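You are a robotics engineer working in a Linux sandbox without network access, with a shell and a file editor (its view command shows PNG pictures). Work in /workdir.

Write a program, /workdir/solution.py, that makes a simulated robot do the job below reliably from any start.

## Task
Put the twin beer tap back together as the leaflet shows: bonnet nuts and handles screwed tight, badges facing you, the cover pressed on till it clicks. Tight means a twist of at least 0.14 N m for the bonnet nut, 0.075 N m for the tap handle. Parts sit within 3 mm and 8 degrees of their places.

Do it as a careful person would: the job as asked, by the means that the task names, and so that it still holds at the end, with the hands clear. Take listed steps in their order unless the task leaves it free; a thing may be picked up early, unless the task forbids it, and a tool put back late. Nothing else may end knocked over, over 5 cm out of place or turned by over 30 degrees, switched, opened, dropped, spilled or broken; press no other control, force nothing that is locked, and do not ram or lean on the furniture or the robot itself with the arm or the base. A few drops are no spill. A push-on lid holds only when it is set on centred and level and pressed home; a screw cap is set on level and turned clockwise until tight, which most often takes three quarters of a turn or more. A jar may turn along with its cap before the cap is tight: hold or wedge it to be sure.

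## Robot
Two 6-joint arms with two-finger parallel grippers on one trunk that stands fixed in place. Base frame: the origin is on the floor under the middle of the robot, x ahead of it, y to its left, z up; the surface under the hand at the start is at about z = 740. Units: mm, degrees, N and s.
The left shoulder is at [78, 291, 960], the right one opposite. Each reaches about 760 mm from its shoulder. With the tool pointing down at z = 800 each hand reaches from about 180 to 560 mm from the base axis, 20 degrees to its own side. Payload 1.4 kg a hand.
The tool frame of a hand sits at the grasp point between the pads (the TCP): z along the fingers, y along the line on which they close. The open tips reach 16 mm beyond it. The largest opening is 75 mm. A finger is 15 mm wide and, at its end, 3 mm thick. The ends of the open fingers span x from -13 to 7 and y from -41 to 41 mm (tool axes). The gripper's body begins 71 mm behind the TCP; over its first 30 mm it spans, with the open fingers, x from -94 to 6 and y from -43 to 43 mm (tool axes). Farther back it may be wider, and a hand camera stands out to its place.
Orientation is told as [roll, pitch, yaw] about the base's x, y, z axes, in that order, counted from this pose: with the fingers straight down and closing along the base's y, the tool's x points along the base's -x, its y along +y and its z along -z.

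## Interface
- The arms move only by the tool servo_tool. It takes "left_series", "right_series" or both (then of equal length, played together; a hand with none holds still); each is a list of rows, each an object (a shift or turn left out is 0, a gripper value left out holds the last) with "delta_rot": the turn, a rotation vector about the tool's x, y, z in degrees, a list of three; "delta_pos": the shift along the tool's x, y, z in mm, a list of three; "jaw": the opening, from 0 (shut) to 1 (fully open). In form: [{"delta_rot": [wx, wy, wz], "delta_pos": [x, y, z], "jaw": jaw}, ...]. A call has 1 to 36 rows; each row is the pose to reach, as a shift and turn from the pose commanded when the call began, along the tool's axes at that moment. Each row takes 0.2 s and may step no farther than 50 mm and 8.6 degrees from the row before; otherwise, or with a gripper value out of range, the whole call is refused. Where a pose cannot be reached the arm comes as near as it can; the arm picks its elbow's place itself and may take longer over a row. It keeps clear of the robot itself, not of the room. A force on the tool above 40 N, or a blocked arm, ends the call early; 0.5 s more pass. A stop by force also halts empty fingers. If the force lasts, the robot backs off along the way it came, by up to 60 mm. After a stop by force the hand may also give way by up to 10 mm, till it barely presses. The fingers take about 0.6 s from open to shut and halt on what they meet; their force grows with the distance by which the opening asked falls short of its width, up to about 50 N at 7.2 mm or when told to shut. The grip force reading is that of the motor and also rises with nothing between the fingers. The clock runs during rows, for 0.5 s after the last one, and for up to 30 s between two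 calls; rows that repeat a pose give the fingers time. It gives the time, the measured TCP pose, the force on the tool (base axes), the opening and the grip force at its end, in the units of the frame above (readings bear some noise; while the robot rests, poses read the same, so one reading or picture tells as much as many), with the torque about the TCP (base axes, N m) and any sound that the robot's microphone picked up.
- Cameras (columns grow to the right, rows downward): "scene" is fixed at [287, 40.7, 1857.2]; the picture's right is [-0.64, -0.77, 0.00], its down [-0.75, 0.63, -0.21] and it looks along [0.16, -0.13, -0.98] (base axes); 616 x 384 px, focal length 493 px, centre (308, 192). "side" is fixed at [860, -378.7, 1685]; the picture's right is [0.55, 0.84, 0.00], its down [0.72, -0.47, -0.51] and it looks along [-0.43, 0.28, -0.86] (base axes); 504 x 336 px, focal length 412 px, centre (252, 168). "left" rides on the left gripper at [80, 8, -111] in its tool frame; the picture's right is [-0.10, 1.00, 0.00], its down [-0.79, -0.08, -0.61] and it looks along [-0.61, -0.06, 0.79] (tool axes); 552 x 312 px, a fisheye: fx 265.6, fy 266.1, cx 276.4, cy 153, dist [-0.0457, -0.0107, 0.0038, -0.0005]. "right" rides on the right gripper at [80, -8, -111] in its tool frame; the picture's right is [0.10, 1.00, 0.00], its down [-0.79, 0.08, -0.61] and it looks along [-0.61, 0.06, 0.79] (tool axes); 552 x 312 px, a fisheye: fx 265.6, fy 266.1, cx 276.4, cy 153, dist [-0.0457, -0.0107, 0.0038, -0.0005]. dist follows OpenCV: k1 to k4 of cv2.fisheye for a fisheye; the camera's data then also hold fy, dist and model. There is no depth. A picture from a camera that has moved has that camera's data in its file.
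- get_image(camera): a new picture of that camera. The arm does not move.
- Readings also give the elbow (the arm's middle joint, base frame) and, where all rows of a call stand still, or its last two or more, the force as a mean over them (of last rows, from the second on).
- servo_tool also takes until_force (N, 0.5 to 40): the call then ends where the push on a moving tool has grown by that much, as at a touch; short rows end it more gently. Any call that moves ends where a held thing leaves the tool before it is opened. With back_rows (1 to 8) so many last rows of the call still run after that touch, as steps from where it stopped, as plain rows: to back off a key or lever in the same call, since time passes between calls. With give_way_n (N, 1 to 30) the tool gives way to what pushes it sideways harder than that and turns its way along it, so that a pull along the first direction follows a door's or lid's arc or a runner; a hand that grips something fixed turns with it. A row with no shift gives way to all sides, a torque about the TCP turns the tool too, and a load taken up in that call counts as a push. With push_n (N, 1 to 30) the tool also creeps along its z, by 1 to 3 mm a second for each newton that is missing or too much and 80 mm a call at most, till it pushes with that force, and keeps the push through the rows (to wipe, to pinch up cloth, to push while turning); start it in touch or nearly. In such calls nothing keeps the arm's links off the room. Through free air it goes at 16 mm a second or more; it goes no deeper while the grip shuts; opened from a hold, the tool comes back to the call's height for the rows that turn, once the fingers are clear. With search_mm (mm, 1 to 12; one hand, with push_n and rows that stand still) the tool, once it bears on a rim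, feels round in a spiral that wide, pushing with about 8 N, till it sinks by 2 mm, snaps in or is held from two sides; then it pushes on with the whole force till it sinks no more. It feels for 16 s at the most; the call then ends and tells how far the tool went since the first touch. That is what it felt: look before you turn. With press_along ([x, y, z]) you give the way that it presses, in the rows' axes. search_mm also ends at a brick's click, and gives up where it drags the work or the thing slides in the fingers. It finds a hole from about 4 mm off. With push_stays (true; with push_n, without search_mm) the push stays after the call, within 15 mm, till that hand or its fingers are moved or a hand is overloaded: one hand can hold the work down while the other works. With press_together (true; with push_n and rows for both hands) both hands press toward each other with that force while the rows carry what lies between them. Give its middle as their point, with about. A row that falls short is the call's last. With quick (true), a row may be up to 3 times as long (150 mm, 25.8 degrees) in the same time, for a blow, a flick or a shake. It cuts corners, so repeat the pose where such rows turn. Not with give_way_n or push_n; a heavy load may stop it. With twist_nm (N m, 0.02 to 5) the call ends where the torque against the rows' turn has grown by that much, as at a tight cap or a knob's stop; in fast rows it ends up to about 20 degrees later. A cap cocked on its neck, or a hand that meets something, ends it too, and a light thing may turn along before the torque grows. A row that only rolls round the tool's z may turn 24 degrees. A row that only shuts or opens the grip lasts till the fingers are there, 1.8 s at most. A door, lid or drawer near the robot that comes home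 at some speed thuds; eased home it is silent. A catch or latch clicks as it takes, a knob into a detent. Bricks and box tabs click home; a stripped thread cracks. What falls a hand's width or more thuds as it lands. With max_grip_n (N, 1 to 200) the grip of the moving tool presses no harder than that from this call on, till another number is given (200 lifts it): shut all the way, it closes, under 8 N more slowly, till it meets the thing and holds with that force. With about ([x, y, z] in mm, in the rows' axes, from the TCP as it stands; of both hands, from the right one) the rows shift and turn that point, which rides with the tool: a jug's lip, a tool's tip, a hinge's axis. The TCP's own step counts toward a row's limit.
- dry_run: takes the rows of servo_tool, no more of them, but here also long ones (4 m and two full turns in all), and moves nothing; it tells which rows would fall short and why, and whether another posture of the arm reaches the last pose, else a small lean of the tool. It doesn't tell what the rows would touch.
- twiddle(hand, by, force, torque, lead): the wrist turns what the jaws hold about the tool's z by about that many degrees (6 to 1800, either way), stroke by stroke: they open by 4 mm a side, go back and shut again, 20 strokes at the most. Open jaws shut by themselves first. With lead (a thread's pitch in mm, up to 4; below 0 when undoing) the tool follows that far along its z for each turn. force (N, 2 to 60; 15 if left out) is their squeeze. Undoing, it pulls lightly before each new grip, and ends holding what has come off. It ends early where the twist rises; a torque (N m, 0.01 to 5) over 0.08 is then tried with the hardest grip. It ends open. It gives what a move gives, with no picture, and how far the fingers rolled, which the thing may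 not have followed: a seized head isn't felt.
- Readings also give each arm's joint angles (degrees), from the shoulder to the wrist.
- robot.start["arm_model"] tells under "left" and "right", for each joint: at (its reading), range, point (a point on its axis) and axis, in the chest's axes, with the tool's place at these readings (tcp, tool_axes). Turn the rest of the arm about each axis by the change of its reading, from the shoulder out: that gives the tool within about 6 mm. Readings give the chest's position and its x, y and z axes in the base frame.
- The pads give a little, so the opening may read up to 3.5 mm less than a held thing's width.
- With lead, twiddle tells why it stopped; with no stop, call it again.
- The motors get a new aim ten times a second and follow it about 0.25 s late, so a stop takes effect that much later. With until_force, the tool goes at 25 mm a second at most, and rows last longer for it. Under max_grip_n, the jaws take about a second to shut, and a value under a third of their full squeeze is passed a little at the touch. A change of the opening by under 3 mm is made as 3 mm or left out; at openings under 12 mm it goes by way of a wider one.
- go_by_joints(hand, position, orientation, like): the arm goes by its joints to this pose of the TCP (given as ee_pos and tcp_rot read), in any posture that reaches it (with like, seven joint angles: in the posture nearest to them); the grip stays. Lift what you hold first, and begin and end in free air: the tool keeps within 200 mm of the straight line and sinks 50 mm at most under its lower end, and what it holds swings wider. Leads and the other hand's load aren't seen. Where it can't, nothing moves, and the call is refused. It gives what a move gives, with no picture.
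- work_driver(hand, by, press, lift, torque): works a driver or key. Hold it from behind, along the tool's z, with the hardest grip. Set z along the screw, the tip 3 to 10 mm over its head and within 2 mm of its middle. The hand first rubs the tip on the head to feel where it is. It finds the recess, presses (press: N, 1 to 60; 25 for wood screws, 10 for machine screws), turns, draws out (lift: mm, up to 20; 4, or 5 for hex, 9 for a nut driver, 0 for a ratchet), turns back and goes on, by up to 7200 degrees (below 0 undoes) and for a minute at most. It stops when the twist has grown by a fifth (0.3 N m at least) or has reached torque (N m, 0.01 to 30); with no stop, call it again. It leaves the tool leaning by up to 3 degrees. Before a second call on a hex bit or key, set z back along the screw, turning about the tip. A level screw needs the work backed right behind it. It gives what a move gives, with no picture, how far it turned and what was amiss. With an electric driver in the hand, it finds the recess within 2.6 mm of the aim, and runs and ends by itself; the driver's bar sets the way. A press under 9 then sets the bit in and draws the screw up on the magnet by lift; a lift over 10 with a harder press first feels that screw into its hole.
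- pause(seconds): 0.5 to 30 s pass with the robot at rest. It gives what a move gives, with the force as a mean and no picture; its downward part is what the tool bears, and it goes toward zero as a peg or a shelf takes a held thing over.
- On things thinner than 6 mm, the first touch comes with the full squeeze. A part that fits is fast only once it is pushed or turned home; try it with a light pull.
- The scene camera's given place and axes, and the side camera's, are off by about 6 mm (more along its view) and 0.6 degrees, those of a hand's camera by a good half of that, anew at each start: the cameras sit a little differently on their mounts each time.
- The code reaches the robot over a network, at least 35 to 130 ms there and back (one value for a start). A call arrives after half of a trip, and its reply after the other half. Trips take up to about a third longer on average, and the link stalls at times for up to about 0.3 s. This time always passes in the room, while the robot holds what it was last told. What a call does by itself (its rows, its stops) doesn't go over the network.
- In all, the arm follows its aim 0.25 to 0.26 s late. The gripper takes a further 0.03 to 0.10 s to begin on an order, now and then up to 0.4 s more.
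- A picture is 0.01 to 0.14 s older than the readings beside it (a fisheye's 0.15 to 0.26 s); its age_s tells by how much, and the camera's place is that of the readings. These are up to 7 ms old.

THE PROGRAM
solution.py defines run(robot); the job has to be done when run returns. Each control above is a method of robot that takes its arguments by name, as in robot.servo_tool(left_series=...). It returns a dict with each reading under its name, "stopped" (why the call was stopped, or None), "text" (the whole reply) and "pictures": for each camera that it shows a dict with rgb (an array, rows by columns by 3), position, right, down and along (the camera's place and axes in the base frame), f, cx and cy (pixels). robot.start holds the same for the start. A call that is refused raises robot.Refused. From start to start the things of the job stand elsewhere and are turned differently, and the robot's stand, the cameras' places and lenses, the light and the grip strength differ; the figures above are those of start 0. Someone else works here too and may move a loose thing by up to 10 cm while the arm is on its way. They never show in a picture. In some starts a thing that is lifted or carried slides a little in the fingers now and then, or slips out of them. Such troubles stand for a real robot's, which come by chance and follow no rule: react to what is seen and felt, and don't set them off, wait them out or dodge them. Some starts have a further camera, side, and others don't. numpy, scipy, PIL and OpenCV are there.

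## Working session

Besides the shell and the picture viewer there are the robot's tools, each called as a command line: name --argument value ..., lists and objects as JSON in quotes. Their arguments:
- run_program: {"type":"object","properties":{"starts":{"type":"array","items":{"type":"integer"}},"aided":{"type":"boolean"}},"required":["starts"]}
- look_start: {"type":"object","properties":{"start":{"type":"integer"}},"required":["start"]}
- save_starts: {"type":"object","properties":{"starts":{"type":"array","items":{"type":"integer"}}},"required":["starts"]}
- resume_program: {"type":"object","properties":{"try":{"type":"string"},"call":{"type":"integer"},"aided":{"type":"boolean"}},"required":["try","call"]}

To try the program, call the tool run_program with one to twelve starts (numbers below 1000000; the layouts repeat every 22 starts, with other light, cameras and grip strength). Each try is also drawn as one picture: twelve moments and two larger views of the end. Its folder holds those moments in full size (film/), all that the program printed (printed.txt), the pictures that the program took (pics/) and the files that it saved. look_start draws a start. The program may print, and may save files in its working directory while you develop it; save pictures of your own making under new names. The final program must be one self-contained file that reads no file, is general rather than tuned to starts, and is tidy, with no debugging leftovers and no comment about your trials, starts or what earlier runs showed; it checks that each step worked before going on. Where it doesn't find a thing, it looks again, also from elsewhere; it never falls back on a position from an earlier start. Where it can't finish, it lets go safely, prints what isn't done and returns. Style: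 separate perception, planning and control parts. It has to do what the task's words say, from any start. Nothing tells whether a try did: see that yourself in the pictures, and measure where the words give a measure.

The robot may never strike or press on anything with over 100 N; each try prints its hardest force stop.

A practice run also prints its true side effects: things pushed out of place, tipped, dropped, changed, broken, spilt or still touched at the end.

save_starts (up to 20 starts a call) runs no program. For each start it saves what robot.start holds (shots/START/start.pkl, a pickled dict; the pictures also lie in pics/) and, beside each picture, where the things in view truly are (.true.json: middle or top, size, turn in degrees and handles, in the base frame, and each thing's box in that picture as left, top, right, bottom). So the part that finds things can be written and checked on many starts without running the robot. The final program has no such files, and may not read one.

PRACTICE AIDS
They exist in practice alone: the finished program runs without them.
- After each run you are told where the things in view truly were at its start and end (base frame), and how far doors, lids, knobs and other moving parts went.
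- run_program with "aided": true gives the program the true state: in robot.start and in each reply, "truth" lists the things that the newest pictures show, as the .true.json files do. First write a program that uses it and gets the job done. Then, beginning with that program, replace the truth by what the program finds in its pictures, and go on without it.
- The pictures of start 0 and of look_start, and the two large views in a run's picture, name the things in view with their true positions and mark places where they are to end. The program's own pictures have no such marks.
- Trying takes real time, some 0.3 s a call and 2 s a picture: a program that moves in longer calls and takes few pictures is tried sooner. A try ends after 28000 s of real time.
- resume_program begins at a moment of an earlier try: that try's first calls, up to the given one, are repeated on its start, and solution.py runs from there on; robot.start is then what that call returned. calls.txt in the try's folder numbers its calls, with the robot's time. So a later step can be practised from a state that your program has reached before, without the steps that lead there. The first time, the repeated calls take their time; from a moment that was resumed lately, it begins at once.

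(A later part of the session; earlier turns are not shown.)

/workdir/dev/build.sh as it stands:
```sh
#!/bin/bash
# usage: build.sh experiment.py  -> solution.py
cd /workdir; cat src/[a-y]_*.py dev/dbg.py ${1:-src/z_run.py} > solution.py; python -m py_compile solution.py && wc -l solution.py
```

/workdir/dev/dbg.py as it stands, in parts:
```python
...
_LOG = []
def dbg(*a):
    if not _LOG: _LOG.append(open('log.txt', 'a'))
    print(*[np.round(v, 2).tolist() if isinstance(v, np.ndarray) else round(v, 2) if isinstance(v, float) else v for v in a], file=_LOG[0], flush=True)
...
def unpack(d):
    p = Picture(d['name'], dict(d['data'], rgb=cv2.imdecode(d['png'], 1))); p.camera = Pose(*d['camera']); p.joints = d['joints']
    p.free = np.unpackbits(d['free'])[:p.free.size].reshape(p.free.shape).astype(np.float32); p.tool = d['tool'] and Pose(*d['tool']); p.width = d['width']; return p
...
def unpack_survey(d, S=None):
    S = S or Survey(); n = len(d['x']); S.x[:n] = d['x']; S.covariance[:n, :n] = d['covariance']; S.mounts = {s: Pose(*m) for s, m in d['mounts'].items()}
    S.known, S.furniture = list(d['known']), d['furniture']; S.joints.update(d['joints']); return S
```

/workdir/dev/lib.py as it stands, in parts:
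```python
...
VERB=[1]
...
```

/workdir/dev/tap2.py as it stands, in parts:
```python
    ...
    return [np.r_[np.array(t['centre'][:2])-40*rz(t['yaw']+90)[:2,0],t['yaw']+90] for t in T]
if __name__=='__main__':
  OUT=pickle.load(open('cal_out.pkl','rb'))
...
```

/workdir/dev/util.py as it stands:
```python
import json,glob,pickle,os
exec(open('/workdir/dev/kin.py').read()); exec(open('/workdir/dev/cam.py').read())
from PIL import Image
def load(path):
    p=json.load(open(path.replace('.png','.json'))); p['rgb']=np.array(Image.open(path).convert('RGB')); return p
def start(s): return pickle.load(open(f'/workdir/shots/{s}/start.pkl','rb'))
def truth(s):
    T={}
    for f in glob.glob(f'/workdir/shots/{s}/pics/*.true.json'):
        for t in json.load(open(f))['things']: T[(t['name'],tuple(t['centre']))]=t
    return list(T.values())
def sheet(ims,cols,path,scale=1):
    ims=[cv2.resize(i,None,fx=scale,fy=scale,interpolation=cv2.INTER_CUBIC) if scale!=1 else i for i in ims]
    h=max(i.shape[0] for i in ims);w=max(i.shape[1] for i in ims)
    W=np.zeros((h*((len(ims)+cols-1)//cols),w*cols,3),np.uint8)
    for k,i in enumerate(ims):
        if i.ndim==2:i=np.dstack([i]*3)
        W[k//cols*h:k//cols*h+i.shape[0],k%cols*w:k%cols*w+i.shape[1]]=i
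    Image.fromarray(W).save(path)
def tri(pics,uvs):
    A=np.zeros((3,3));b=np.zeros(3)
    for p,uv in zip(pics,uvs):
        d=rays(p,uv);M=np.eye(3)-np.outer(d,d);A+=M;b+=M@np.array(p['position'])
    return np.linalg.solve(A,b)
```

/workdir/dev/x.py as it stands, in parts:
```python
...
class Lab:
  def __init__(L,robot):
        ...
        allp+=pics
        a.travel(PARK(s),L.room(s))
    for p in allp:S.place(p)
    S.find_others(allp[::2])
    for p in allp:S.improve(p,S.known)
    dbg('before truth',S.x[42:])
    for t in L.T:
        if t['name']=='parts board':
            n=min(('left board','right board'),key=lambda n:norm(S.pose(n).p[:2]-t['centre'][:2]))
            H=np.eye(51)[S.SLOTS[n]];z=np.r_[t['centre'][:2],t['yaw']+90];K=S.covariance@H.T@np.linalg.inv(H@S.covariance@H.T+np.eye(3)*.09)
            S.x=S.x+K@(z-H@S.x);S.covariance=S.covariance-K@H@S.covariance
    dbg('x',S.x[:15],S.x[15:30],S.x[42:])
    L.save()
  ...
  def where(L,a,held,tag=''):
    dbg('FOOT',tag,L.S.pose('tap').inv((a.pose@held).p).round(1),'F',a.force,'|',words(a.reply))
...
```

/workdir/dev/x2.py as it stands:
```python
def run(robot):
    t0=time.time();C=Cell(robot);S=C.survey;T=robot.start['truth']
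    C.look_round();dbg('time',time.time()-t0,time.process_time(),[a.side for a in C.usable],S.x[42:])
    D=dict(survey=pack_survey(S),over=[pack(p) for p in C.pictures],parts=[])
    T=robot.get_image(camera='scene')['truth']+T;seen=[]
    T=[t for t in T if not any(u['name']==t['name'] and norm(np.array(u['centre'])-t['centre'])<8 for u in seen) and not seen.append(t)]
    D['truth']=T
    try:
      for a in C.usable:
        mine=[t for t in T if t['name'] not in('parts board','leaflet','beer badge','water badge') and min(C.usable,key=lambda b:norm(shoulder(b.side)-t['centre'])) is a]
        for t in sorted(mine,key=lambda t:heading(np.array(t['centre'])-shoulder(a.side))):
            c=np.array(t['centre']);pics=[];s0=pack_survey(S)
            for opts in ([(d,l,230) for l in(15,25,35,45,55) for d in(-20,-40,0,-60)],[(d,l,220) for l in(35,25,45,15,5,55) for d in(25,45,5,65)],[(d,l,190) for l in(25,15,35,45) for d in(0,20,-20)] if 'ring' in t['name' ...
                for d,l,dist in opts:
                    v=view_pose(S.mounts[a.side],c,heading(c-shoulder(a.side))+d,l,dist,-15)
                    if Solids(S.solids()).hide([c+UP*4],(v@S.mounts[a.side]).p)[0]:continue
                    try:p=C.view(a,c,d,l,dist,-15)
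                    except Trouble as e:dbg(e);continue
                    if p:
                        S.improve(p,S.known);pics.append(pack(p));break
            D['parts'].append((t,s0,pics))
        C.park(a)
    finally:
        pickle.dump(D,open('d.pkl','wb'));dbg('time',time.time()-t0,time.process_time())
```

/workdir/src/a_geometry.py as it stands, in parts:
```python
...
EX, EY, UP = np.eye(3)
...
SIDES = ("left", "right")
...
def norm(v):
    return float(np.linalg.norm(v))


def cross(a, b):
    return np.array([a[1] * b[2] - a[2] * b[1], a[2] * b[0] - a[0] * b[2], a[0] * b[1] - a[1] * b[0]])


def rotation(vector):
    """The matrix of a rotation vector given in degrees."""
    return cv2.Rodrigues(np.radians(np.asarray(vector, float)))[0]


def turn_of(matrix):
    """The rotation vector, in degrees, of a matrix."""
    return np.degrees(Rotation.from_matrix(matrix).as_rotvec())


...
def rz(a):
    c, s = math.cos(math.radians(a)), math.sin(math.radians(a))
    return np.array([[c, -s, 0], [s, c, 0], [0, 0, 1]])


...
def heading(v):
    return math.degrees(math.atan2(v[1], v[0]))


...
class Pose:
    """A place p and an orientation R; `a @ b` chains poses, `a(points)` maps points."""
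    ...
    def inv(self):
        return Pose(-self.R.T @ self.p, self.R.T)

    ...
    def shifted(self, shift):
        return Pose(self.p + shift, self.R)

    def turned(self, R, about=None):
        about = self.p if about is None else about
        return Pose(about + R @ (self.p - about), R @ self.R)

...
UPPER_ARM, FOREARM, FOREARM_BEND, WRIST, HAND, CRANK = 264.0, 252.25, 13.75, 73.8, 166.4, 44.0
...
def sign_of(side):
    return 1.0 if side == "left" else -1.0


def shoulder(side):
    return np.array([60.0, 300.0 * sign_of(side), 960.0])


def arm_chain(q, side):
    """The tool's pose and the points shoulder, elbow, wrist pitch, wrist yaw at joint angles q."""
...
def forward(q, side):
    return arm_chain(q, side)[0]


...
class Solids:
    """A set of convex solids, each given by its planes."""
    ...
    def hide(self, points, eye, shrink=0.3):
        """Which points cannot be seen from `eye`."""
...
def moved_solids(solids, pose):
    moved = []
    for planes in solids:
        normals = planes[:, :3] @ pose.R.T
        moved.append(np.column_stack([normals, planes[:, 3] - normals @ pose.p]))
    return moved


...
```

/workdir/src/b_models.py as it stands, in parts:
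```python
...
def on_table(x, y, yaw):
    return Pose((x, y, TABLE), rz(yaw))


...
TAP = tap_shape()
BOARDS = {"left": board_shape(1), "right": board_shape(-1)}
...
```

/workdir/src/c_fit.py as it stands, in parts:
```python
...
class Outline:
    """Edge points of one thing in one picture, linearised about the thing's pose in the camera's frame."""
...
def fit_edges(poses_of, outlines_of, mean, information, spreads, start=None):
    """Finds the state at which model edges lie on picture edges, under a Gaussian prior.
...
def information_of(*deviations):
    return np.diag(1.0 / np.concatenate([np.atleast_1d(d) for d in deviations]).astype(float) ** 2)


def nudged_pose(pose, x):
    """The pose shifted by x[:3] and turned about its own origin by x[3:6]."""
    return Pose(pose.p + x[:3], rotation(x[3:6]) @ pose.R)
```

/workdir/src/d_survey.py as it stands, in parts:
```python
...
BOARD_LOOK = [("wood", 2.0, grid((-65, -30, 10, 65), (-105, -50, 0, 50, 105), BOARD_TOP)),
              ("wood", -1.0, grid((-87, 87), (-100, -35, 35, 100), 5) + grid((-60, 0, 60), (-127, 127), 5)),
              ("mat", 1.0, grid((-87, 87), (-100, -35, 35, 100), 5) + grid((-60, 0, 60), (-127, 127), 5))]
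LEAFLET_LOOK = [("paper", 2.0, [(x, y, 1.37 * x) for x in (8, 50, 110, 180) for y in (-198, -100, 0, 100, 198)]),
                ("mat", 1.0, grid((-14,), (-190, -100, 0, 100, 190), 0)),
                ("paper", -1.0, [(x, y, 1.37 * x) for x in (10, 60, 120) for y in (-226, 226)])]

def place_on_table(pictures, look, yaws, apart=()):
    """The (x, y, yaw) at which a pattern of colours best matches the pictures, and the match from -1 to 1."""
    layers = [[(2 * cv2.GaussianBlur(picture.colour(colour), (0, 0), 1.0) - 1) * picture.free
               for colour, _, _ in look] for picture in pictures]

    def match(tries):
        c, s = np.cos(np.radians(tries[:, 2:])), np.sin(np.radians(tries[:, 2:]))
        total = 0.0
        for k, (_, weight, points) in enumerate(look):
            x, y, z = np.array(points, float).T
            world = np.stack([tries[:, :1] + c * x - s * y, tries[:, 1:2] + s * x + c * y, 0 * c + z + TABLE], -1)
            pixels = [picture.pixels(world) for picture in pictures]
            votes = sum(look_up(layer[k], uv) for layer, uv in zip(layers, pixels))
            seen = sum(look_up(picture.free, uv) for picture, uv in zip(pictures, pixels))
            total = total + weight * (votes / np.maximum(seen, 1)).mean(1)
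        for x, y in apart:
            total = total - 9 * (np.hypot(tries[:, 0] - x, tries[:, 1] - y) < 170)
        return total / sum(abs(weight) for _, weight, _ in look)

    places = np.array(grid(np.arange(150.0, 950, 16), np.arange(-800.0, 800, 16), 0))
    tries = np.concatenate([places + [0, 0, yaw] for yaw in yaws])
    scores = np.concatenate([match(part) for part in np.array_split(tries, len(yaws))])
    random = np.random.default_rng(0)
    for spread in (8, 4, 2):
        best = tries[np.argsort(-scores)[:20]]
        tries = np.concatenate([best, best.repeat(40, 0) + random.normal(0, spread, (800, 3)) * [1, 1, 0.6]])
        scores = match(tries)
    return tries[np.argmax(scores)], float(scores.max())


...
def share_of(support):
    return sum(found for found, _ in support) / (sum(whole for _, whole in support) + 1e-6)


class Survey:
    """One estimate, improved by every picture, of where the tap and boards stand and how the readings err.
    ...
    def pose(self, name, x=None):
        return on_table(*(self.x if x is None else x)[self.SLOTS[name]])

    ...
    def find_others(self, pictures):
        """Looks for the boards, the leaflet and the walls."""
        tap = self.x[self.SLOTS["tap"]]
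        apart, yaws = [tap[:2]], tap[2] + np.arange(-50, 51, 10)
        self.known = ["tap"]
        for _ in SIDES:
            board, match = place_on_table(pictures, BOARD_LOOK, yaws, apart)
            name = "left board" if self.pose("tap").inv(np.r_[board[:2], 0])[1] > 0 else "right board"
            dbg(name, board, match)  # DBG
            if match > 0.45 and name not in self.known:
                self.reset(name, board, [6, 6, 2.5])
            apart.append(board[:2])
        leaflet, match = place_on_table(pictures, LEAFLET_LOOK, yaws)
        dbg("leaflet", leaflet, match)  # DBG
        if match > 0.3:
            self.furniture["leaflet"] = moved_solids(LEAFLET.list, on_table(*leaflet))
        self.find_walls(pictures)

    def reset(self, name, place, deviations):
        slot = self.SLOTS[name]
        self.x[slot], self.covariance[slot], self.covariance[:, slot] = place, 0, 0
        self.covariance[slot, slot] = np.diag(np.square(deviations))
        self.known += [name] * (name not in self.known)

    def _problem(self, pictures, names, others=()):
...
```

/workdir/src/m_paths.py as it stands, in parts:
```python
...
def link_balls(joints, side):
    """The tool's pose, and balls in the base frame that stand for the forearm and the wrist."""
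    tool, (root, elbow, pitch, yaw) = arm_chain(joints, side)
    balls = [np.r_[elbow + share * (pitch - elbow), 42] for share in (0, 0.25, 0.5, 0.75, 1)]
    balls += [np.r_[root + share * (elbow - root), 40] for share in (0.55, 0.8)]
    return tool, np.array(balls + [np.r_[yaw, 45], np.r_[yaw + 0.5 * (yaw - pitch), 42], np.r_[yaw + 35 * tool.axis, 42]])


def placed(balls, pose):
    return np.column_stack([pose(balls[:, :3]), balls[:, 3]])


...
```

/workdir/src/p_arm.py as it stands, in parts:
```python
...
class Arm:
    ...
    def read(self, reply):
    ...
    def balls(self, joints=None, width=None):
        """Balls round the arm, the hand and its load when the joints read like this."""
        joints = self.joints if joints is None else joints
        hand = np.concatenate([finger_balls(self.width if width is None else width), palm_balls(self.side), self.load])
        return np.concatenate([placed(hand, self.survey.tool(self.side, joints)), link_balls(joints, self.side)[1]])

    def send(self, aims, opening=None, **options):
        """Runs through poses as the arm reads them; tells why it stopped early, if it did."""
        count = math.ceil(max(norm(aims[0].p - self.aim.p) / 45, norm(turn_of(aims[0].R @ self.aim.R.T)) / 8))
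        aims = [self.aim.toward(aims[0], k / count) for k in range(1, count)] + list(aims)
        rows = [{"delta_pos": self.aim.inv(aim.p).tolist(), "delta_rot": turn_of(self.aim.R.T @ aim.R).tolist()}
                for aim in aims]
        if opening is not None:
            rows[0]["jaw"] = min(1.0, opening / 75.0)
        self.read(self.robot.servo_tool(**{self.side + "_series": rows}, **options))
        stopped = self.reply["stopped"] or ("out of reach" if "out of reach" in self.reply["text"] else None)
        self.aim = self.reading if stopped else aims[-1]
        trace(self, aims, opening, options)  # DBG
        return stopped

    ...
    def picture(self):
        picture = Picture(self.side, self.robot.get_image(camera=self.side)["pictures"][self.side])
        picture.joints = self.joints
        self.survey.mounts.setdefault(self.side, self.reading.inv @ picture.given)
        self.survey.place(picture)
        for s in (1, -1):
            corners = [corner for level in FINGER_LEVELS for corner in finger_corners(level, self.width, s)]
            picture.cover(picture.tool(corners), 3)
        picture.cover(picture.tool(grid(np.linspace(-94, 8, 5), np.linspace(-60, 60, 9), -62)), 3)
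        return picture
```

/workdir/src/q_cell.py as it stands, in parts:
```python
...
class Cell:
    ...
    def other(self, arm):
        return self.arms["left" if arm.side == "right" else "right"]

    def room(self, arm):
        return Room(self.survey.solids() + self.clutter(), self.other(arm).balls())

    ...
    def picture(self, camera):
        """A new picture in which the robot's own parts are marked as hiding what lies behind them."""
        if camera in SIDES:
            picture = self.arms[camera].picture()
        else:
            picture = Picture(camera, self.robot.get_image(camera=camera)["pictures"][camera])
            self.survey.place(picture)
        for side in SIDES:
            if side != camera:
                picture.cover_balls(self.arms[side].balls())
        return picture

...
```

```bash
cd /workdir; sed -i 's/dist,-15)/dist)/g' dev/x2.py; python - <<'E'
s=open('/workdir/src/d_survey.py').read()
s=s.replace('def place_on_table(pictures, look, yaws, apart=()):','def place_on_table(pictures, look, yaws, allowed=lambda places: True):')
s=s.replace('''        for x, y in apart:
            total = total - 9 * (np.hypot(tries[:, 0] - x, tries[:, 1] - y) < 170)
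        return total / sum(abs(weight) for _, weight, _ in look)
''','''        return np.where(allowed(tries * [1, 1, 0]), total / sum(abs(weight) for _, weight, _ in look), -1)
''')
s=s.replace('''    tries = np.concatenate([places + [0, 0, yaw] for yaw in yaws])
''','''    places = places[allowed(places) & (places[:, 0] > 0)]
    tries = np.concatenate([places + [0, 0, yaw] for yaw in yaws])
''')
old=s[s.index('        tap = self.x[self.SLOTS["tap"]]\n        apart'):s.index('        dbg("leaflet"')]
new='''        tap, yaw = self.pose("tap"), self.x[self.SLOTS["tap"]][2]
        self.known = ["tap"]
        for side in SIDES:
            board, match = place_on_table(pictures, BOARD_LOOK, yaw + np.arange(-50, 51, 10),
                                          lambda places: tap.inv(places)[:, 1] * sign_of(side) > 100)
            dbg(side, "board", board, match)  # DBG
            if match > 0.4:
                self.reset(side + " board", board, [6, 6, 2.5])
        leaflet, match = place_on_table(pictures, LEAFLET_LOOK, yaw + np.arange(-30, 31, 10),
                                        lambda places: np.abs(tap.inv(places)[:, :2] - [280, 0]).max(1) < 220)
'''
s=s.replace(old,new)
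open('/workdir/src/d_survey.py','w').write(s)
E
dev/build.sh dev/x2.py
```

```text
1221 solution.py
```

run_program --starts '[15,13,0,1,2,14]' --aided true

```text
start 15: the program ran to its end; ended at 117 s after 89 calls; force stops 0; side effects: none; picture: runs/019_start15/film.png
truly, at the start (base frame, mm): seat ring middle [434.0, 162.0, 746.0], turned 79.0 degrees; ball lever middle [537.0, 305.0, 788.0], turned -90.0 degrees; friction ring middle [499.0, 41.0, 744.0], turned 21.0 degrees; beer badge middle [537.0, 230.0, 783.0], turned -90.0 degrees; seat ring middle [330.0, -381.0, 746.0], turned 20.0 degrees; ball lever middle [620.0, -244.0, 788.0], turned -72.0 degrees; friction ring middle [555.0, -161.0, 754.0], turned 125.0 degrees; water badge middle [596.0, -173.0, 783.0], turned -72.0 degrees; bonnet nut middle [333.0, 343.0, 757.0], turned -1.0 degrees; tap handle middle [542.0, 175.0, 750.0], turned 84.0 degrees; bonnet nut middle [314.0, -101.0, 757.0], turned -14.0 degrees; tap handle middle [575.0, -212.0, 761.0], turned 6.0 degrees; manifold cover middle [412.0, 54.0, 747.0], turned -57.0 degrees; parts board middle [497.0, 305.0, 759.0], turned -90.0 degrees; parts board middle [582.0, -257.0, 759.0], turned -72.0 degrees
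truly, at the end (base frame, mm): seat ring middle [434.0, 162.0, 746.0], turned 79.0 degrees; ball lever middle [537.0, 305.0, 788.0], turned -90.0 degrees; friction ring middle [499.0, 41.0, 744.0], turned 21.0 degrees; beer badge middle [537.0, 230.0, 783.0], turned -90.0 degrees; seat ring middle [330.0, -381.0, 746.0], turned 20.0 degrees; ball lever middle [620.0, -244.0, 788.0], turned -72.0 degrees; friction ring middle [555.0, -161.0, 754.0], turned 125.0 degrees; water badge middle [596.0, -173.0, 783.0], turned -72.0 degrees; bonnet nut middle [333.0, 343.0, 757.0], turned -1.0 degrees; tap handle middle [542.0, 175.0, 750.0], turned 84.0 degrees; bonnet nut middle [314.0, -101.0, 757.0], turned -14.0 degrees; tap handle middle [575.0, -212.0, 761.0], turned 6.0 degrees; manifold cover middle [412.0, 54.0, 747.0], turned -57.0 degrees; parts board middle [497.0, 305.0, 759.0], turned -90.0 degrees; parts board middle [582.0, -257.0, 759.0], turned -72.0 degrees

start 13: the program crashed; ended at 11 s after 12 calls; force stops 0; side effects: none; picture: runs/019_start13/film.png
truly, at the start (base frame, mm): seat ring middle [482.0, -32.0, 746.0], turned 126.0 degrees; ball lever middle [544.0, 125.0, 788.0], turned -113.0 degrees; friction ring middle [351.0, -187.0, 744.0], turned 137.0 degrees; beer badge middle [514.0, 56.0, 783.0], turned -113.0 degrees; seat ring middle [437.0, -134.0, 746.0], turned 143.0 degrees; ball lever middle [537.0, -425.0, 788.0], turned -90.0 degrees; friction ring middle [437.0, -354.0, 754.0], turned 66.0 degrees; water badge middle [537.0, -350.0, 783.0], turned -90.0 degrees; bonnet nut middle [362.0, 87.0, 756.0], turned 65.0 degrees; tap handle middle [575.0, 69.0, 758.0], turned -69.0 degrees; bonnet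 nut middle [610.0, -527.0, 757.0], turned 54.0 degrees; tap handle middle [309.0, -219.0, 751.0], turned 69.0 degrees; manifold cover middle [333.0, -315.0, 747.0], turned 33.0 degrees; parts board middle [507.0, 140.0, 759.0], turned -113.0 degrees; parts board middle [497.0, -425.0, 759.0], turned -90.0 degrees
truly, at the end (base frame, mm): seat ring middle [482.0, -32.0, 746.0], turned 126.0 degrees; ball lever middle [544.0, 125.0, 788.0], turned -113.0 degrees; friction ring middle [351.0, -187.0, 744.0], turned 137.0 degrees; beer badge middle [514.0, 56.0, 783.0], turned -113.0 degrees; seat ring middle [437.0, -134.0, 746.0], turned 143.0 degrees; ball lever middle [537.0, -425.0, 788.0], turned -90.0 degrees; friction ring middle [437.0, -354.0, 754.0], turned 66.0 degrees; water badge middle [537.0, -350.0, 783.0], turned -90.0 degrees; bonnet nut middle [362.0, 87.0, 756.0], turned 65.0 degrees; tap handle middle [575.0, 69.0, 758.0], turned -69.0 degrees; bonnet nut middle [610.0, -527.0, 757.0], turned 54.0 degrees; tap handle middle [309.0, -219.0, 751.0], turned 69.0 degrees; manifold cover middle [333.0, -315.0, 747.0], turned 33.0 degrees; parts board middle [507.0, 140.0, 759.0], turned -113.0 degrees; parts board middle [497.0, -425.0, 759.0], turned -90.0 degrees
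Traceback (most recent call last):
  File "solution.py", line 1200, in run
    C.look_round();dbg('time',time.time()-t0,time.process_time(),[a.side for a in C.usable],S.x[42:])
    ~~~~~~~~~~~~^^
  File "solution.py", line 1162, in look_round
    self.calibrate(arm)
    ~~~~~~~~~~~~~~^^^^^
  File "solution.py", line 1148, in calibrate
    pictures += filter(None, [self.view(arm, target, turn, lean, distance)])
                              ~~~~~~~~~^^^^^^^^^^^^^^^^^^^^^^^^^^^^^^^^^^^
  File "solution.py", line 1119, in view
    arm.travel(joints, room)
    ~~~~~~~~~~^^^^^^^^^^^^^^
  File "solution.py", line 1015, in travel
    raise Trouble("there is no free way for the %s hand" % self.side)
<run_path>.Trouble: there is no free way for the left hand

start 0: the program crashed; ended at 39 s after 35 calls; force stops 0; side effects: none; picture: runs/019_start0/film.png
truly, at the start (base frame, mm): seat ring middle [669.0, 201.0, 746.0], turned -77.0 degrees; ball lever middle [547.0, 189.0, 788.0], turned -85.0 degrees; friction ring middle [512.0, -75.0, 744.0], turned -126.0 degrees; beer badge middle [553.0, 114.0, 783.0], turned -85.0 degrees; seat ring middle [540.0, -192.0, 749.0], turned 3.0 degrees; ball lever middle [542.0, -339.0, 788.0], turned -89.0 degrees; friction ring middle [329.0, -373.0, 744.0], turned -37.0 degrees; water badge middle [540.0, -264.0, 783.0], turned -89.0 degrees; bonnet nut middle [431.0, -10.0, 757.0], turned -172.0 degrees; tap handle middle [456.0, 322.0, 755.0], turned 47.0 degrees; bonnet nut middle [366.0, -233.0, 757.0], turned 152.0 degrees; tap handle middle [508.0, -372.0, 761.0], turned 179.0 degrees; manifold cover middle [438.0, -75.0, 747.0], turned -50.0 degrees; parts board middle [507.0, 186.0, 759.0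], turned -85.0 degrees; parts board middle [502.0, -340.0, 759.0], turned -89.0 degrees
truly, at the end (base frame, mm): seat ring middle [669.0, 201.0, 746.0], turned -77.0 degrees; ball lever middle [547.0, 189.0, 788.0], turned -85.0 degrees; friction ring middle [512.0, -75.0, 744.0], turned -126.0 degrees; beer badge middle [553.0, 114.0, 783.0], turned -85.0 degrees; seat ring middle [540.0, -192.0, 749.0], turned 3.0 degrees; ball lever middle [542.0, -339.0, 788.0], turned -89.0 degrees; friction ring middle [329.0, -373.0, 744.0], turned -37.0 degrees; water badge middle [540.0, -264.0, 783.0], turned -89.0 degrees; bonnet nut middle [431.0, -10.0, 757.0], turned -172.0 degrees; tap handle middle [456.0, 322.0, 755.0], turned 47.0 degrees; bonnet nut middle [366.0, -233.0, 757.0], turned 152.0 degrees; tap handle middle [508.0, -372.0, 761.0], turned 179.0 degrees; manifold cover middle [438.0, -75.0, 747.0], turned -50.0 degrees; parts board middle [502.0, -340.0, 759.0], turned -89.0 degrees; parts board middle [507.0, 186.0, 759.0], turned -85.0 degrees; leaflet middle [852.0, -11.0, 873.0], turned -88.0 degrees
Traceback (most recent call last):
  File "solution.py", line 1200, in run
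    C.look_round();dbg('time',time.time()-t0,time.process_time(),[a.side for a in C.usable],S.x[42:])
    ~~~~~~~~~~~~^^
  File "solution.py", line 1162, in look_round
    self.calibrate(arm)
    ~~~~~~~~~~~~~~^^^^^
  File "solution.py", line 1148, in calibrate
    pictures += filter(None, [self.view(arm, target, turn, lean, distance)])
                              ~~~~~~~~~^^^^^^^^^^^^^^^^^^^^^^^^^^^^^^^^^^^
  File "solution.py", line 1119, in view
    arm.travel(joints, room)
    ~~~~~~~~~~^^^^^^^^^^^^^^
  File "solution.py", line 1015, in travel
    raise Trouble("there is no free way for the %s hand" % self.side)
<run_path>.Trouble: there is no free way for the right hand

start 1: the program crashed; ended at 17 s after 18 calls; force stops 0; side effects: none; picture: runs/019_start1/film.png
truly, at the start (base frame, mm): seat ring middle [370.0, -96.0, 746.0], turned 100.0 degrees; ball lever middle [509.0, 276.0, 788.0], turned -90.0 degrees; friction ring middle [570.0, 47.0, 750.0], turned -111.0 degrees; beer badge middle [509.0, 201.0, 783.0], turned -90.0 degrees; seat ring middle [390.0, -431.0, 746.0], turned -55.0 degrees; ball lever middle [448.0, -271.0, 788.0], turned -97.0 degrees; friction ring middle [481.0, -337.0, 751.0], turned 155.0 degrees; water badge middle [457.0, -197.0, 783.0], turned -97.0 degrees; bonnet nut middle [315.0, 61.0, 757.0], turned -160.0 degrees; tap handle middle [382.0, 6.0, 751.0], turned 96.0 degrees; bonnet nut middle [408.0, -184.0, 767.0], turned 87.0 degrees; tap handle middle [587.0, -322.0, 751.0], turned -73.0 degrees; manifold cover middle [241.0, 0.0, 747.0], turned 32.0 degrees; parts board middle [408.0, -266.0, 759.0], turned -97.0 degrees; parts board middle [469.0, 276.0, 759.0], turned -90.0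 degrees
truly, at the end (base frame, mm): seat ring middle [370.0, -96.0, 746.0], turned 100.0 degrees; ball lever middle [509.0, 276.0, 788.0], turned -90.0 degrees; friction ring middle [570.0, 47.0, 750.0], turned -111.0 degrees; beer badge middle [509.0, 201.0, 783.0], turned -90.0 degrees; seat ring middle [390.0, -431.0, 746.0], turned -55.0 degrees; ball lever middle [448.0, -271.0, 788.0], turned -97.0 degrees; friction ring middle [481.0, -337.0, 751.0], turned 155.0 degrees; water badge middle [457.0, -197.0, 783.0], turned -97.0 degrees; bonnet nut middle [315.0, 61.0, 757.0], turned -160.0 degrees; tap handle middle [382.0, 6.0, 751.0], turned 96.0 degrees; bonnet nut middle [408.0, -184.0, 767.0], turned 87.0 degrees; tap handle middle [587.0, -322.0, 751.0], turned -73.0 degrees; manifold cover middle [241.0, 0.0, 747.0], turned 32.0 degrees; parts board middle [469.0, 276.0, 759.0], turned -90.0 degrees; parts board middle [408.0, -266.0, 759.0], turned -97.0 degrees; leaflet middle [779.0, -140.0, 873.0], turned -96.0 degrees
Traceback (most recent call last):
  File "solution.py", line 1200, in run
    C.look_round();dbg('time',time.time()-t0,time.process_time(),[a.side for a in C.usable],S.x[42:])
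    ~~~~~~~~~~~~^^
  File "solution.py", line 1162, in look_round
    self.calibrate(arm)
    ~~~~~~~~~~~~~~^^^^^
  File "solution.py", line 1148, in calibrate
    pictures += filter(None, [self.view(arm, target, turn, lean, distance)])
                              ~~~~~~~~~^^^^^^^^^^^^^^^^^^^^^^^^^^^^^^^^^^^
  File "solution.py", line 1119, in view
    arm.travel(joints, room)
    ~~~~~~~~~~^^^^^^^^^^^^^^
  File "solution.py", line 1015, in travel
    raise Trouble("there is no free way for the %s hand" % self.side)
<run_path>.Trouble: there is no free way for the left hand

start 2: the program crashed; ended at 19 s after 20 calls; force stops 0; side effects: none; picture: runs/019_start2/film.png
truly, at the start (base frame, mm): seat ring middle [296.0, -50.0, 746.0], turned -62.0 degrees; ball lever middle [599.0, 245.0, 788.0], turned -95.0 degrees; friction ring middle [359.0, 289.0, 744.0], turned -177.0 degrees; beer badge middle [592.0, 170.0, 783.0], turned -95.0 degrees; seat ring middle [327.0, 49.0, 746.0], turned 167.0 degrees; ball lever middle [464.0, -308.0, 788.0], turned -104.0 degrees; friction ring middle [401.0, 109.0, 744.0], turned -117.0 degrees; water badge middle [482.0, -236.0, 783.0], turned -104.0 degrees; bonnet nut middle [406.0, 371.0, 757.0], turned -97.0 degrees; tap handle middle [500.0, 196.0, 761.0], turned -106.0 degrees; bonnet nut middle [327.0, -313.0, 762.0], turned 86.0 degrees; tap handle middle [610.0, -159.0, 751.0], turned 173.0 degrees; manifold cover middle [392.0, -22.0, 747.0], turned 158.0 degrees; parts board middle [425.0, -299.0, 759.0], turned -104.0 degrees; parts board middle [559.0, 248.0, 759.0], turned -95.0 degrees
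truly, at the end (base frame, mm): seat ring middle [296.0, -50.0, 746.0], turned -62.0 degrees; ball lever middle [599.0, 245.0, 788.0], turned -95.0 degrees; friction ring middle [359.0, 289.0, 744.0], turned -177.0 degrees; beer badge middle [592.0, 170.0, 783.0], turned -95.0 degrees; seat ring middle [327.0, 49.0, 746.0], turned 167.0 degrees; ball lever middle [464.0, -308.0, 788.0], turned -104.0 degrees; friction ring middle [401.0, 109.0, 744.0], turned -117.0 degrees; water badge middle [482.0, -236.0, 783.0], turned -104.0 degrees; bonnet nut middle [406.0, 371.0, 757.0], turned -97.0 degrees; tap handle middle [500.0, 196.0, 761.0], turned -106.0 degrees; bonnet nut middle [327.0, -313.0, 762.0], turned 86.0 degrees; tap handle middle [610.0, -159.0, 751.0], turned 173.0 degrees; manifold cover middle [392.0, -22.0, 747.0], turned 158.0 degrees; parts board middle [559.0, 248.0, 759.0], turned -95.0 degrees; parts board middle [425.0, -299.0, 759.0], turned -104.0 degrees; leaflet middle [796.0, -113.0, 873.0], turned -97.0 degrees
Traceback (most recent call last):
  File "solution.py", line 1200, in run
    C.look_round();dbg('time',time.time()-t0,time.process_time(),[a.side for a in C.usable],S.x[42:])
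    ~~~~~~~~~~~~^^
  File "solution.py", line 1162, in look_round
    self.calibrate(arm)
    ~~~~~~~~~~~~~~^^^^^
  File "solution.py", line 1148, in calibrate
    pictures += filter(None, [self.view(arm, target, turn, lean, distance)])
                              ~~~~~~~~~^^^^^^^^^^^^^^^^^^^^^^^^^^^^^^^^^^^
  File "solution.py", line 1119, in view
    arm.travel(joints, room)
    ~~~~~~~~~~^^^^^^^^^^^^^^
  File "solution.py", line 1015, in travel
    raise Trouble("there is no free way for the %s hand" % self.side)
<run_path>.Trouble: there is no free way for the left hand

start 14: the program ran to its end; ended at 95 s after 60 calls; force stops 0; side effects: none; picture: runs/019_start14/film.png
truly, at the start (base frame, mm): seat ring middle [431.0, 256.0, 750.0], turned -150.0 degrees; ball lever middle [466.0, 127.0, 788.0], turned -96.0 degrees; friction ring middle [545.0, 161.0, 744.0], turned -12.0 degrees; beer badge middle [458.0, 53.0, 783.0], turned -96.0 degrees; seat ring middle [320.0, -161.0, 746.0], turned 142.0 degrees; ball lever middle [487.0, -425.0, 788.0], turned -90.0 degrees; friction ring middle [550.0, -350.0, 744.0], turned 7.0 degrees; water badge middle [487.0, -350.0, 783.0], turned -90.0 degrees; bonnet nut middle [404.0, 292.0, 757.0], turned 10.0 degrees; tap handle middle [297.0, -1.0, 751.0], turned -10.0 degrees; bonnet nut middle [316.0, -259.0, 757.0], turned -87.0 degrees; tap handle middle [377.0, -507.0, 760.0], turned 82.0 degrees; manifold cover middle [231.0, -374.0, 747.0], turned 6.0 degrees; parts board middle [426.0, 132.0, 759.0], turned -96.0 degrees; parts board middle [447.0, -425.0, 759.0], turned -90.0 degrees
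truly, at the end (base frame, mm): seat ring middle [431.0, 256.0, 750.0], turned -150.0 degrees; ball lever middle [466.0, 127.0, 788.0], turned -96.0 degrees; friction ring middle [545.0, 161.0, 744.0], turned -12.0 degrees; beer badge middle [458.0, 53.0, 783.0], turned -96.0 degrees; seat ring middle [320.0, -161.0, 746.0], turned 142.0 degrees; ball lever middle [487.0, -425.0, 788.0], turned -90.0 degrees; friction ring middle [550.0, -350.0, 744.0], turned 7.0 degrees; water badge middle [487.0, -350.0, 783.0], turned -90.0 degrees; bonnet nut middle [404.0, 292.0, 757.0], turned 10.0 degrees; tap handle middle [297.0, -1.0, 751.0], turned -10.0 degrees; bonnet nut middle [316.0, -259.0, 757.0], turned -87.0 degrees; tap handle middle [377.0, -507.0, 760.0], turned 82.0 degrees; manifold cover middle [231.0, -374.0, 747.0], turned 6.0 degrees; parts board middle [426.0, 132.0, 759.0], turned -96.0 degrees; parts board middle [447.0, -425.0, 759.0], turned -90.0 degrees
```

```bash
cd /workdir; for r in runs/019*; do echo $r; grep -v '^  send' $r/log.txt | cut -c1-200 | grep -v '^improve\|^align\|^wall\|^mount\|board' ; done
```

```text
runs/019_start0
tap [600.87, -66.54, 1.99] 0.97
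leaflet [754.69, -23.0, 2.72] 0.75
runs/019_start1
tap [534.37, -6.9, 0.28] 0.95
leaflet [651.55, -120.06, -6.34] 0.67
runs/019_start13
tap [573.96, -160.91, 0.54] 0.98
leaflet [730.64, -103.17, -4.26] 0.42
runs/019_start14
tap [538.3, -167.73, -0.31] 0.97
leaflet [637.98, -188.57, 14.06] 0.53
leaflet [651.09, -192.4, 18.75] 0.56
time 27.34 7.41 ['right'] [523.57, -161.39, 0.05, 415.75, 130.18, -6.11, 438.81, -426.44, 0.22]
there is no free way for the right hand
there is no free way for the right hand
there is no free way for the right hand
there is no free way for the right hand
there is no free way for the right hand
there is no free way for the right hand
there is no free way for the right hand
there is no free way for the right hand
there is no free way for the right hand
there is no free way for the right hand
there is no free way for the right hand
there is no free way for the right hand
there is no free way for the right hand
there is no free way for the right hand
there is no free way for the right hand
there is no free way for the right hand
there is no free way for the right hand
there is no free way for the right hand
there is no free way for the right hand
there is no free way for the right hand
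there is no free way for the right hand
there is no free way for the right hand
time 71.04 30.99
runs/019_start15
tap [579.37, 37.77, -1.69] 0.93
leaflet [721.41, 84.98, -2.65] 0.71
leaflet [722.6, 86.63, -5.93] 0.55
time 31.39 9.77 ['left', 'right'] [576.54, 35.54, -0.48, 493.05, 301.03, -0.66, 573.84, -260.93, 17.8]
there is no free way for the right hand
there is no free way for the right hand
there is no free way for the right hand
there is no free way for the right hand
there is no free way for the right hand
time 74.84 18.7
runs/019_start2
tap [537.71, -15.71, 1.5] 0.91
leaflet [693.74, -104.43, -6.86] 0.61
```

```bash
cd /workdir; python - <<'E'
s=open('/workdir/src/m_paths.py').read()
s=s.replace('''    balls += [np.r_[root + share * (elbow - root), 40] for share in (0.55, 0.8)]
''','')
s=s.replace("tool, (root, elbow, pitch, yaw) = arm_chain","tool, (_, elbow, pitch, yaw) = arm_chain")
s=s.replace('''def placed(balls''','''def upper_arm_balls(joints, side):
    root, elbow = arm_chain(joints, side)[1][:2]
    return np.array([np.r_[root + share * (elbow - root), 40] for share in (0.3, 0.55, 0.8)])


def placed(balls''')
open('/workdir/src/m_paths.py','w').write(s)
s=open('/workdir/src/q_cell.py').read()
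s=s.replace("self.other(arm).balls())","self.other(arm).body())").replace("self.arms[side].balls())","self.arms[side].body())")
open('/workdir/src/q_cell.py','w').write(s)
s=open('/workdir/src/p_arm.py').read()
s=s.replace('''    def send(self''','''    def body(self):
        return np.concatenate([self.balls(), upper_arm_balls(self.joints, self.side)])

    def send(self''')
s=s.replace('''        picture.joints = self.joints
''','''        picture.joints, picture.width = self.joints, self.width
''')
open('/workdir/src/p_arm.py','w').write(s)
E
cat >> dev/lib.py <<'E'
exec(open('/workdir/dev/dbg.py').read().replace('def dbg(','def dbg_('))
def data(pat): return pickle.load(open(sorted(glob.glob('/workdir/runs/%s/d.pkl'%pat))[-1],'rb'))
E
cd dev; cat > t7.py <<'E'
from lib import *
import lib
VERB[0]=0
def sagged(c):
    def tool(self,side,joints,x=None):
        e=(self.x if x is None else x)[self.SLOTS[side]]
        q=np.radians(joints);u=math.sin(q[1]);f=math.sin(q[1]+q[2]-.24);w=math.sin(q[1]+q[2]+q[3])
        t4=w*1.0;t3=t4+3.5*f;t2=t3+5.5*u
        return forward(joints+e[:6]+e[6:12]+np.array([0,c[0]*t2,c[0]*t3,c[1]*t4,0,0]),side)@Pose(e[12:])
    return tool
base=lib.TAP
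class Scaled:
    def __init__(s,k):s.k=np.array(k,float);s.solids=[np.column_stack([p[:,:3]/s.k,p[:,3]]) for p in base.solids]
    def edges(s,pose,eye):
        a,b=base.edges(pose,eye);return a*s.k,b
    def at(s,pose):return moved_solids(s.solids,pose)
Ds=[data('019_start15'),data('019_start14')]
for D in Ds:D['P']=[unpack(p) for p in D['over']]
def trial(k,c):
    Survey.tool=sagged(c);Survey.SHAPES['tap']=Scaled(k);out=[]
    for D in Ds:
        S=unpack_survey(D['survey']);S0=Survey();sup=[]
        # second pass from the prior, started at the last estimate
        est=S.x.copy();pics=D['P'];H=np.linalg.inv(S0.covariance);mean=S0.x.copy();mean[42:]=est[42:]
        x=est.copy()
        for i in (6,21):H[i:i+6,i:i+6]*=1e4;x[i:i+6]=0
        pr=S._problem(pics,S.known)
        x,inf,sp=fit_edges(*pr,mean,H,(4,3,3,2,2,1.5,1.5),x)
        err=[]
        for t in D['truth']:
            if t['name']=='parts board':
                b=min((x[45:48],x[48:51]),key=lambda b:norm(b[:2]-t['centre'][:2]));err.append(b[:2]-t['centre'][:2])
        out.append('%.3f'%share_of(sp));out.append(np.ravel(err).round(1));out.append(x[[12,14,27,29]].round(1))
    print(k,c,*out,flush=True)
if __name__=='__main__':
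  for k,c in(((1,1,1),(0,0)),((1.02,1.02,1.02),(0,0)),((1,1,1),(.05,.4)),((1,1,1),(.1,.4)),((1,1,1),(.05,1.)),((1,1,1),(0,1.))):trial(k,c)
E
time python t7.py
```

```text
(1, 1, 1) (0, 0) 0.726 [ -4.2  -7.  -13.7  -9.4] [ 0.3 -4.1 -3.8 -6.4] 0.723 [-9.8  1.2 -8.4 -0.9] [ 0.   0.  -0.8 -1.9]
(1.02, 1.02, 1.02) (0, 0) 0.727 [ -2.1  -6.5 -12.4 -12.3] [ 1.3 -5.7 -2.2 -8.3] 0.723 [-8.1  4.4 -5.9 -1.4] [ 0.   0.  -0.  -3.8]
(1, 1, 1) (0.05, 0.4) 0.729 [ -4.3  -7.5 -14.5  -9.6] [ 1.  -2.5 -2.9 -4.5] 0.725 [-10.    0.5  -8.5  -1.3] [ 0.   0.  -0.3 -1. ]
(1, 1, 1) (0.1, 0.4) 0.729 [ -5.7  -8.6 -16.9  -9.8] [ 1.3 -1.8 -2.2 -3.5] 0.727 [-10.9  -0.4  -9.5  -1.4] [ 0.   0.  -0.2 -0.8]
(1, 1, 1) (0.05, 1.0) 0.730 [ -2.6  -6.6 -11.9  -9.5] [ 1.7 -1.  -2.5 -3.1] 0.723 [-8.8  0.8 -7.3 -1.9] [0.  0.  0.2 0.3]
(1, 1, 1) (0, 1.0) 0.727 [-1.5 -5.4 -9.3 -9.1] [ 1.4 -1.7 -3.1 -4.1] 0.720 [-8.   1.6 -6.5 -1.8] [0.  0.  0.1 0.1]
real	0m17.490s
user	0m17.305s
sys	0m0.180s
```

```bash
cd /workdir/dev; cat > t8.py <<'E'
from lib import *
VERB[0]=0
def measure(D):
    S=unpack_survey(D['survey']);P=[unpack(p) for p in D['over']+[p for _,_,ps in D['parts'] for p in ps] if p['name'] in SIDES]
    B={}
    for t in D['truth']:
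        if t['name']=='parts board':
            n=min(('left board','right board'),key=lambda n:norm(S.pose(n).p[:2]-t['centre'][:2]));B[n]=on_table(*t['centre'][:2],t['yaw']+90)
    # rigid shift of estimate onto truth
    a=np.array([S.pose(n).p for n in B]);b=np.array([B[n].p for n in B])
    dy=heading(b[1]-b[0])-heading(a[1]-a[0]);G=Pose(b.mean(0),rz(dy))@Pose(-a.mean(0))
    print('board gap est/true',norm(a[1]-a[0]),norm(b[1]-b[0]),'turn',dy,[heading((G@S.pose(n)).R[:,0])-heading(B[n].R[:,0]) for n in B])
    things=[G@S.pose('tap'),B['left board'],B['right board']];shapes=[TAP,BOARDS['left'],BOARDS['right']]
    blk=Solids([s for sh,p in zip(shapes,things) for s in sh.at(p)]);out=[]
    for p in P:
        c0=G@p.camera
        def W(x):return [Pose(t.p+[*x[6+3*i:8+3*i],0],rz(x[8+3*i])@t.R) for i,t in enumerate(things)]
        def poses_of(x):
            v=nudged_pose(c0,x).inv;return [v@w for w in W(x)]
        def outl(x,poses):
            f=[]
            for sh,seen,w in zip(shapes,poses,things):
                a,b=sh.edges(seen,np.zeros(3));k=~blk.hide(w(a),c0.p,1.);f.append(Outline(p,a[k],b[k],seen))
            return f
        H0=information_of([3]*3,[.6]*3,[2,2,.4]*3)
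        x,H,sup=fit_edges(poses_of,outl,np.zeros(15),H0,(3,2.5,2,1.4,1,1,.8))
        if sum(s[1] for s in sup)>100 and share_of(sup)>.45: out.append((p.name,p.joints,(c0.p,c0.R),H-H0,H@x))
    return out,{s:(m.p,m.R) for s,m in S.mounts.items()}
if __name__=='__main__':
  R=[measure(data(n)) for n in sys.argv[1:]];print([len(r[0]) for r in R]);pickle.dump(R,open('meas.pkl','wb'))
E
python t8.py 019_start15 019_start14
cat > t9.py <<'E'
from lib import *
import lib
R=pickle.load(open('meas.pkl','rb'))
G0=dict(UPPER_ARM=264.,FOREARM=252.25,WRIST=73.8,HAND=166.4)
def tool(side,q,e):
    r=np.radians(q);u=math.sin(r[1]);f=math.sin(r[1]+r[2]-.24);w=math.sin(r[1]+r[2]+r[3]);t4=w;t3=t4+3.5*f;t2=t3+5.5*u
    for k,(n,v) in enumerate(G0.items()):setattr(lib,n,v+e[14+k])
    Rt=forward(q,side).R;t5=(cross(Rt[:,2],-UP)@Rt[:,0])
    T=forward(q+e[:6]+np.array([0,e[18]*t2,e[19]*t3,e[20]*t4,e[21]*t5*sign_of(side),0])+e[28:34],side)@Pose(e[6:9],rotation(e[22:25]))
    for n,v in G0.items():setattr(lib,n,v)
    return T.turned(rotation([e[12],e[13],0]),shoulder(side)).shifted(e[9:12])
def solve(groups,play=(.2,.15,.15,.25,.25,.25),show=False):
  sd=np.r_[1.2,1.2,1.2,1.8,1.8,2.5,2,1,2,[6 if 'base' in groups else 1e-3]*3,[.6 if 'tilt' in groups else 1e-4]*2,[3 if 'len' in groups else 1e-3]*4,np.array([.15,.15,1,1])*(1 if 'sag' in groups else 1e-3),[.4 if 'mount' in groups else 1e-3]*3,[1e-3]*3]
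  tot=0
  for M,mounts in R:
    n=28*2+9;mean=np.zeros(n);H0=np.diag(1/np.r_[sd,sd,20,20,3,[.3,.3,.3]*2]**2);th=np.zeros(n)
    for it in range(3):
        H=H0.copy();g=-H0@th;c=th@H0@th;ld=0
        for side,q,c0,Hi,gi in M:
            c0=Pose(*c0);m=Pose(*mounts[side]);o=28*(side=='right');e=np.r_[th[o:o+28],np.zeros(6)]
            def f(e):
                T=tool(side,q,e)@m;return np.r_[T.p-c0.p,turn_of(T.R@c0.R.T)]
            f0=f(e);Je=np.array([(f(e+1e-2*a)-f0)*100 for a in np.eye(34)]).T
            J=np.zeros((15,n));J[:6,o:o+28]=Je[:,:28];J[6:,56:]=np.eye(9);z=np.r_[f0,th[56:]]
            Jp=np.zeros((15,6));Jp[:6]=Je[:,28:]*play;A=np.eye(6)+Jp.T@Hi@Jp;Ai=np.linalg.inv(A)
            Hm=Hi-Hi@Jp@Ai@Jp.T@Hi;gm=gi-Hi@Jp@Ai@Jp.T@gi
            c+=z@Hm@z-2*gm@z-gi@Jp@Ai@Jp.T@gi+gi@np.linalg.solve(Hi+1e-3*np.eye(15),gi);ld+=np.linalg.slogdet(A)[1]
            H+=J.T@Hm@J;g+=J.T@(gm-Hm@z)
        if it<2:th=th+np.linalg.solve(H,g)
    ev=c+ld+np.linalg.slogdet(H)[1]-np.linalg.slogdet(H0)[1];tot+=ev
    if show:
        for o in(0,28):print('   ',th[o:o+6].round(1),'fing',th[o+6:o+9].round(1),'base',th[o+9:o+12].round(1),th[o+12:o+14],'len',th[o+14:o+18].round(1),'sag',th[o+18:o+22],'mount',th[o+22:o+25])
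  print(groups,play,'-2logL',round(tot,1),flush=True)
if __name__=='__main__':
  for g in('','sag','base','len','tilt','mount'):solve(g)
  solve('sag base len tilt mount',show=True)
E
python t9.py
```

```text
board gap est/true 567.7421018117016 568.3915903670637 turn 0.4194062935478229 [-0.23653541336092465, 0.21635071743265755]
board gap est/true 557.0962214705371 557.3957301594622 turn -0.21295715716233588 [-0.31980217727137283, 0.01122089907274027]
[36, 19]
 (0.2, 0.15, 0.15, 0.25, 0.25, 0.25) -2logL 1980.7
sag (0.2, 0.15, 0.15, 0.25, 0.25, 0.25) -2logL 1972.0
base (0.2, 0.15, 0.15, 0.25, 0.25, 0.25) -2logL 1742.6
len (0.2, 0.15, 0.15, 0.25, 0.25, 0.25) -2logL 1976.5
tilt (0.2, 0.15, 0.15, 0.25, 0.25, 0.25) -2logL 1870.7
mount (0.2, 0.15, 0.15, 0.25, 0.25, 0.25) -2logL 1984.5
    [-0.3  0.4 -0.4  0.5 -1.4 -1.2] fing [1.4 0.3 0.5] base [ 3.6 -0.6 -2. ] [ 0.37 -0.8 ] len [ 1.3 -3.3  1.7  1.1] sag [0.03 0.01 1.15 0.15] mount [-0.1   0.09 -0.01]
    [-0.4  1.1  0.6  2.7 -0.4 -1.6] fing [1.2 0.8 0.6] base [17.6  1.9  1.2] [-0.05 -1.16] len [-0.9 -3.8  1.3  1.3] sag [ 0.   -0.04  0.98 -0.02] mount [-0.15 -0.33 -0.14]
    [0. 0. 0. 0. 0. 0.] fing [0. 0. 0.] base [0. 0. 0.] [0. 0.] len [0. 0. 0. 0.] sag [0. 0. 0. 0.] mount [0. 0. 0.]
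    [-0.2 -0.1  0.5  0.8 -0.  -1.7] fing [0.5 0.7 0. ] base [ 7.5  2.8 -2.4] [-0.27 -0.95] len [-1.5 -2.2 -0.2  0.1] sag [ 0.05  0.01  0.58 -0.01] mount [-0.04 -0.08 -0.13]
sag base len tilt mount (0.2, 0.15, 0.15, 0.25, 0.25, 0.25) -2logL 1599.5
```

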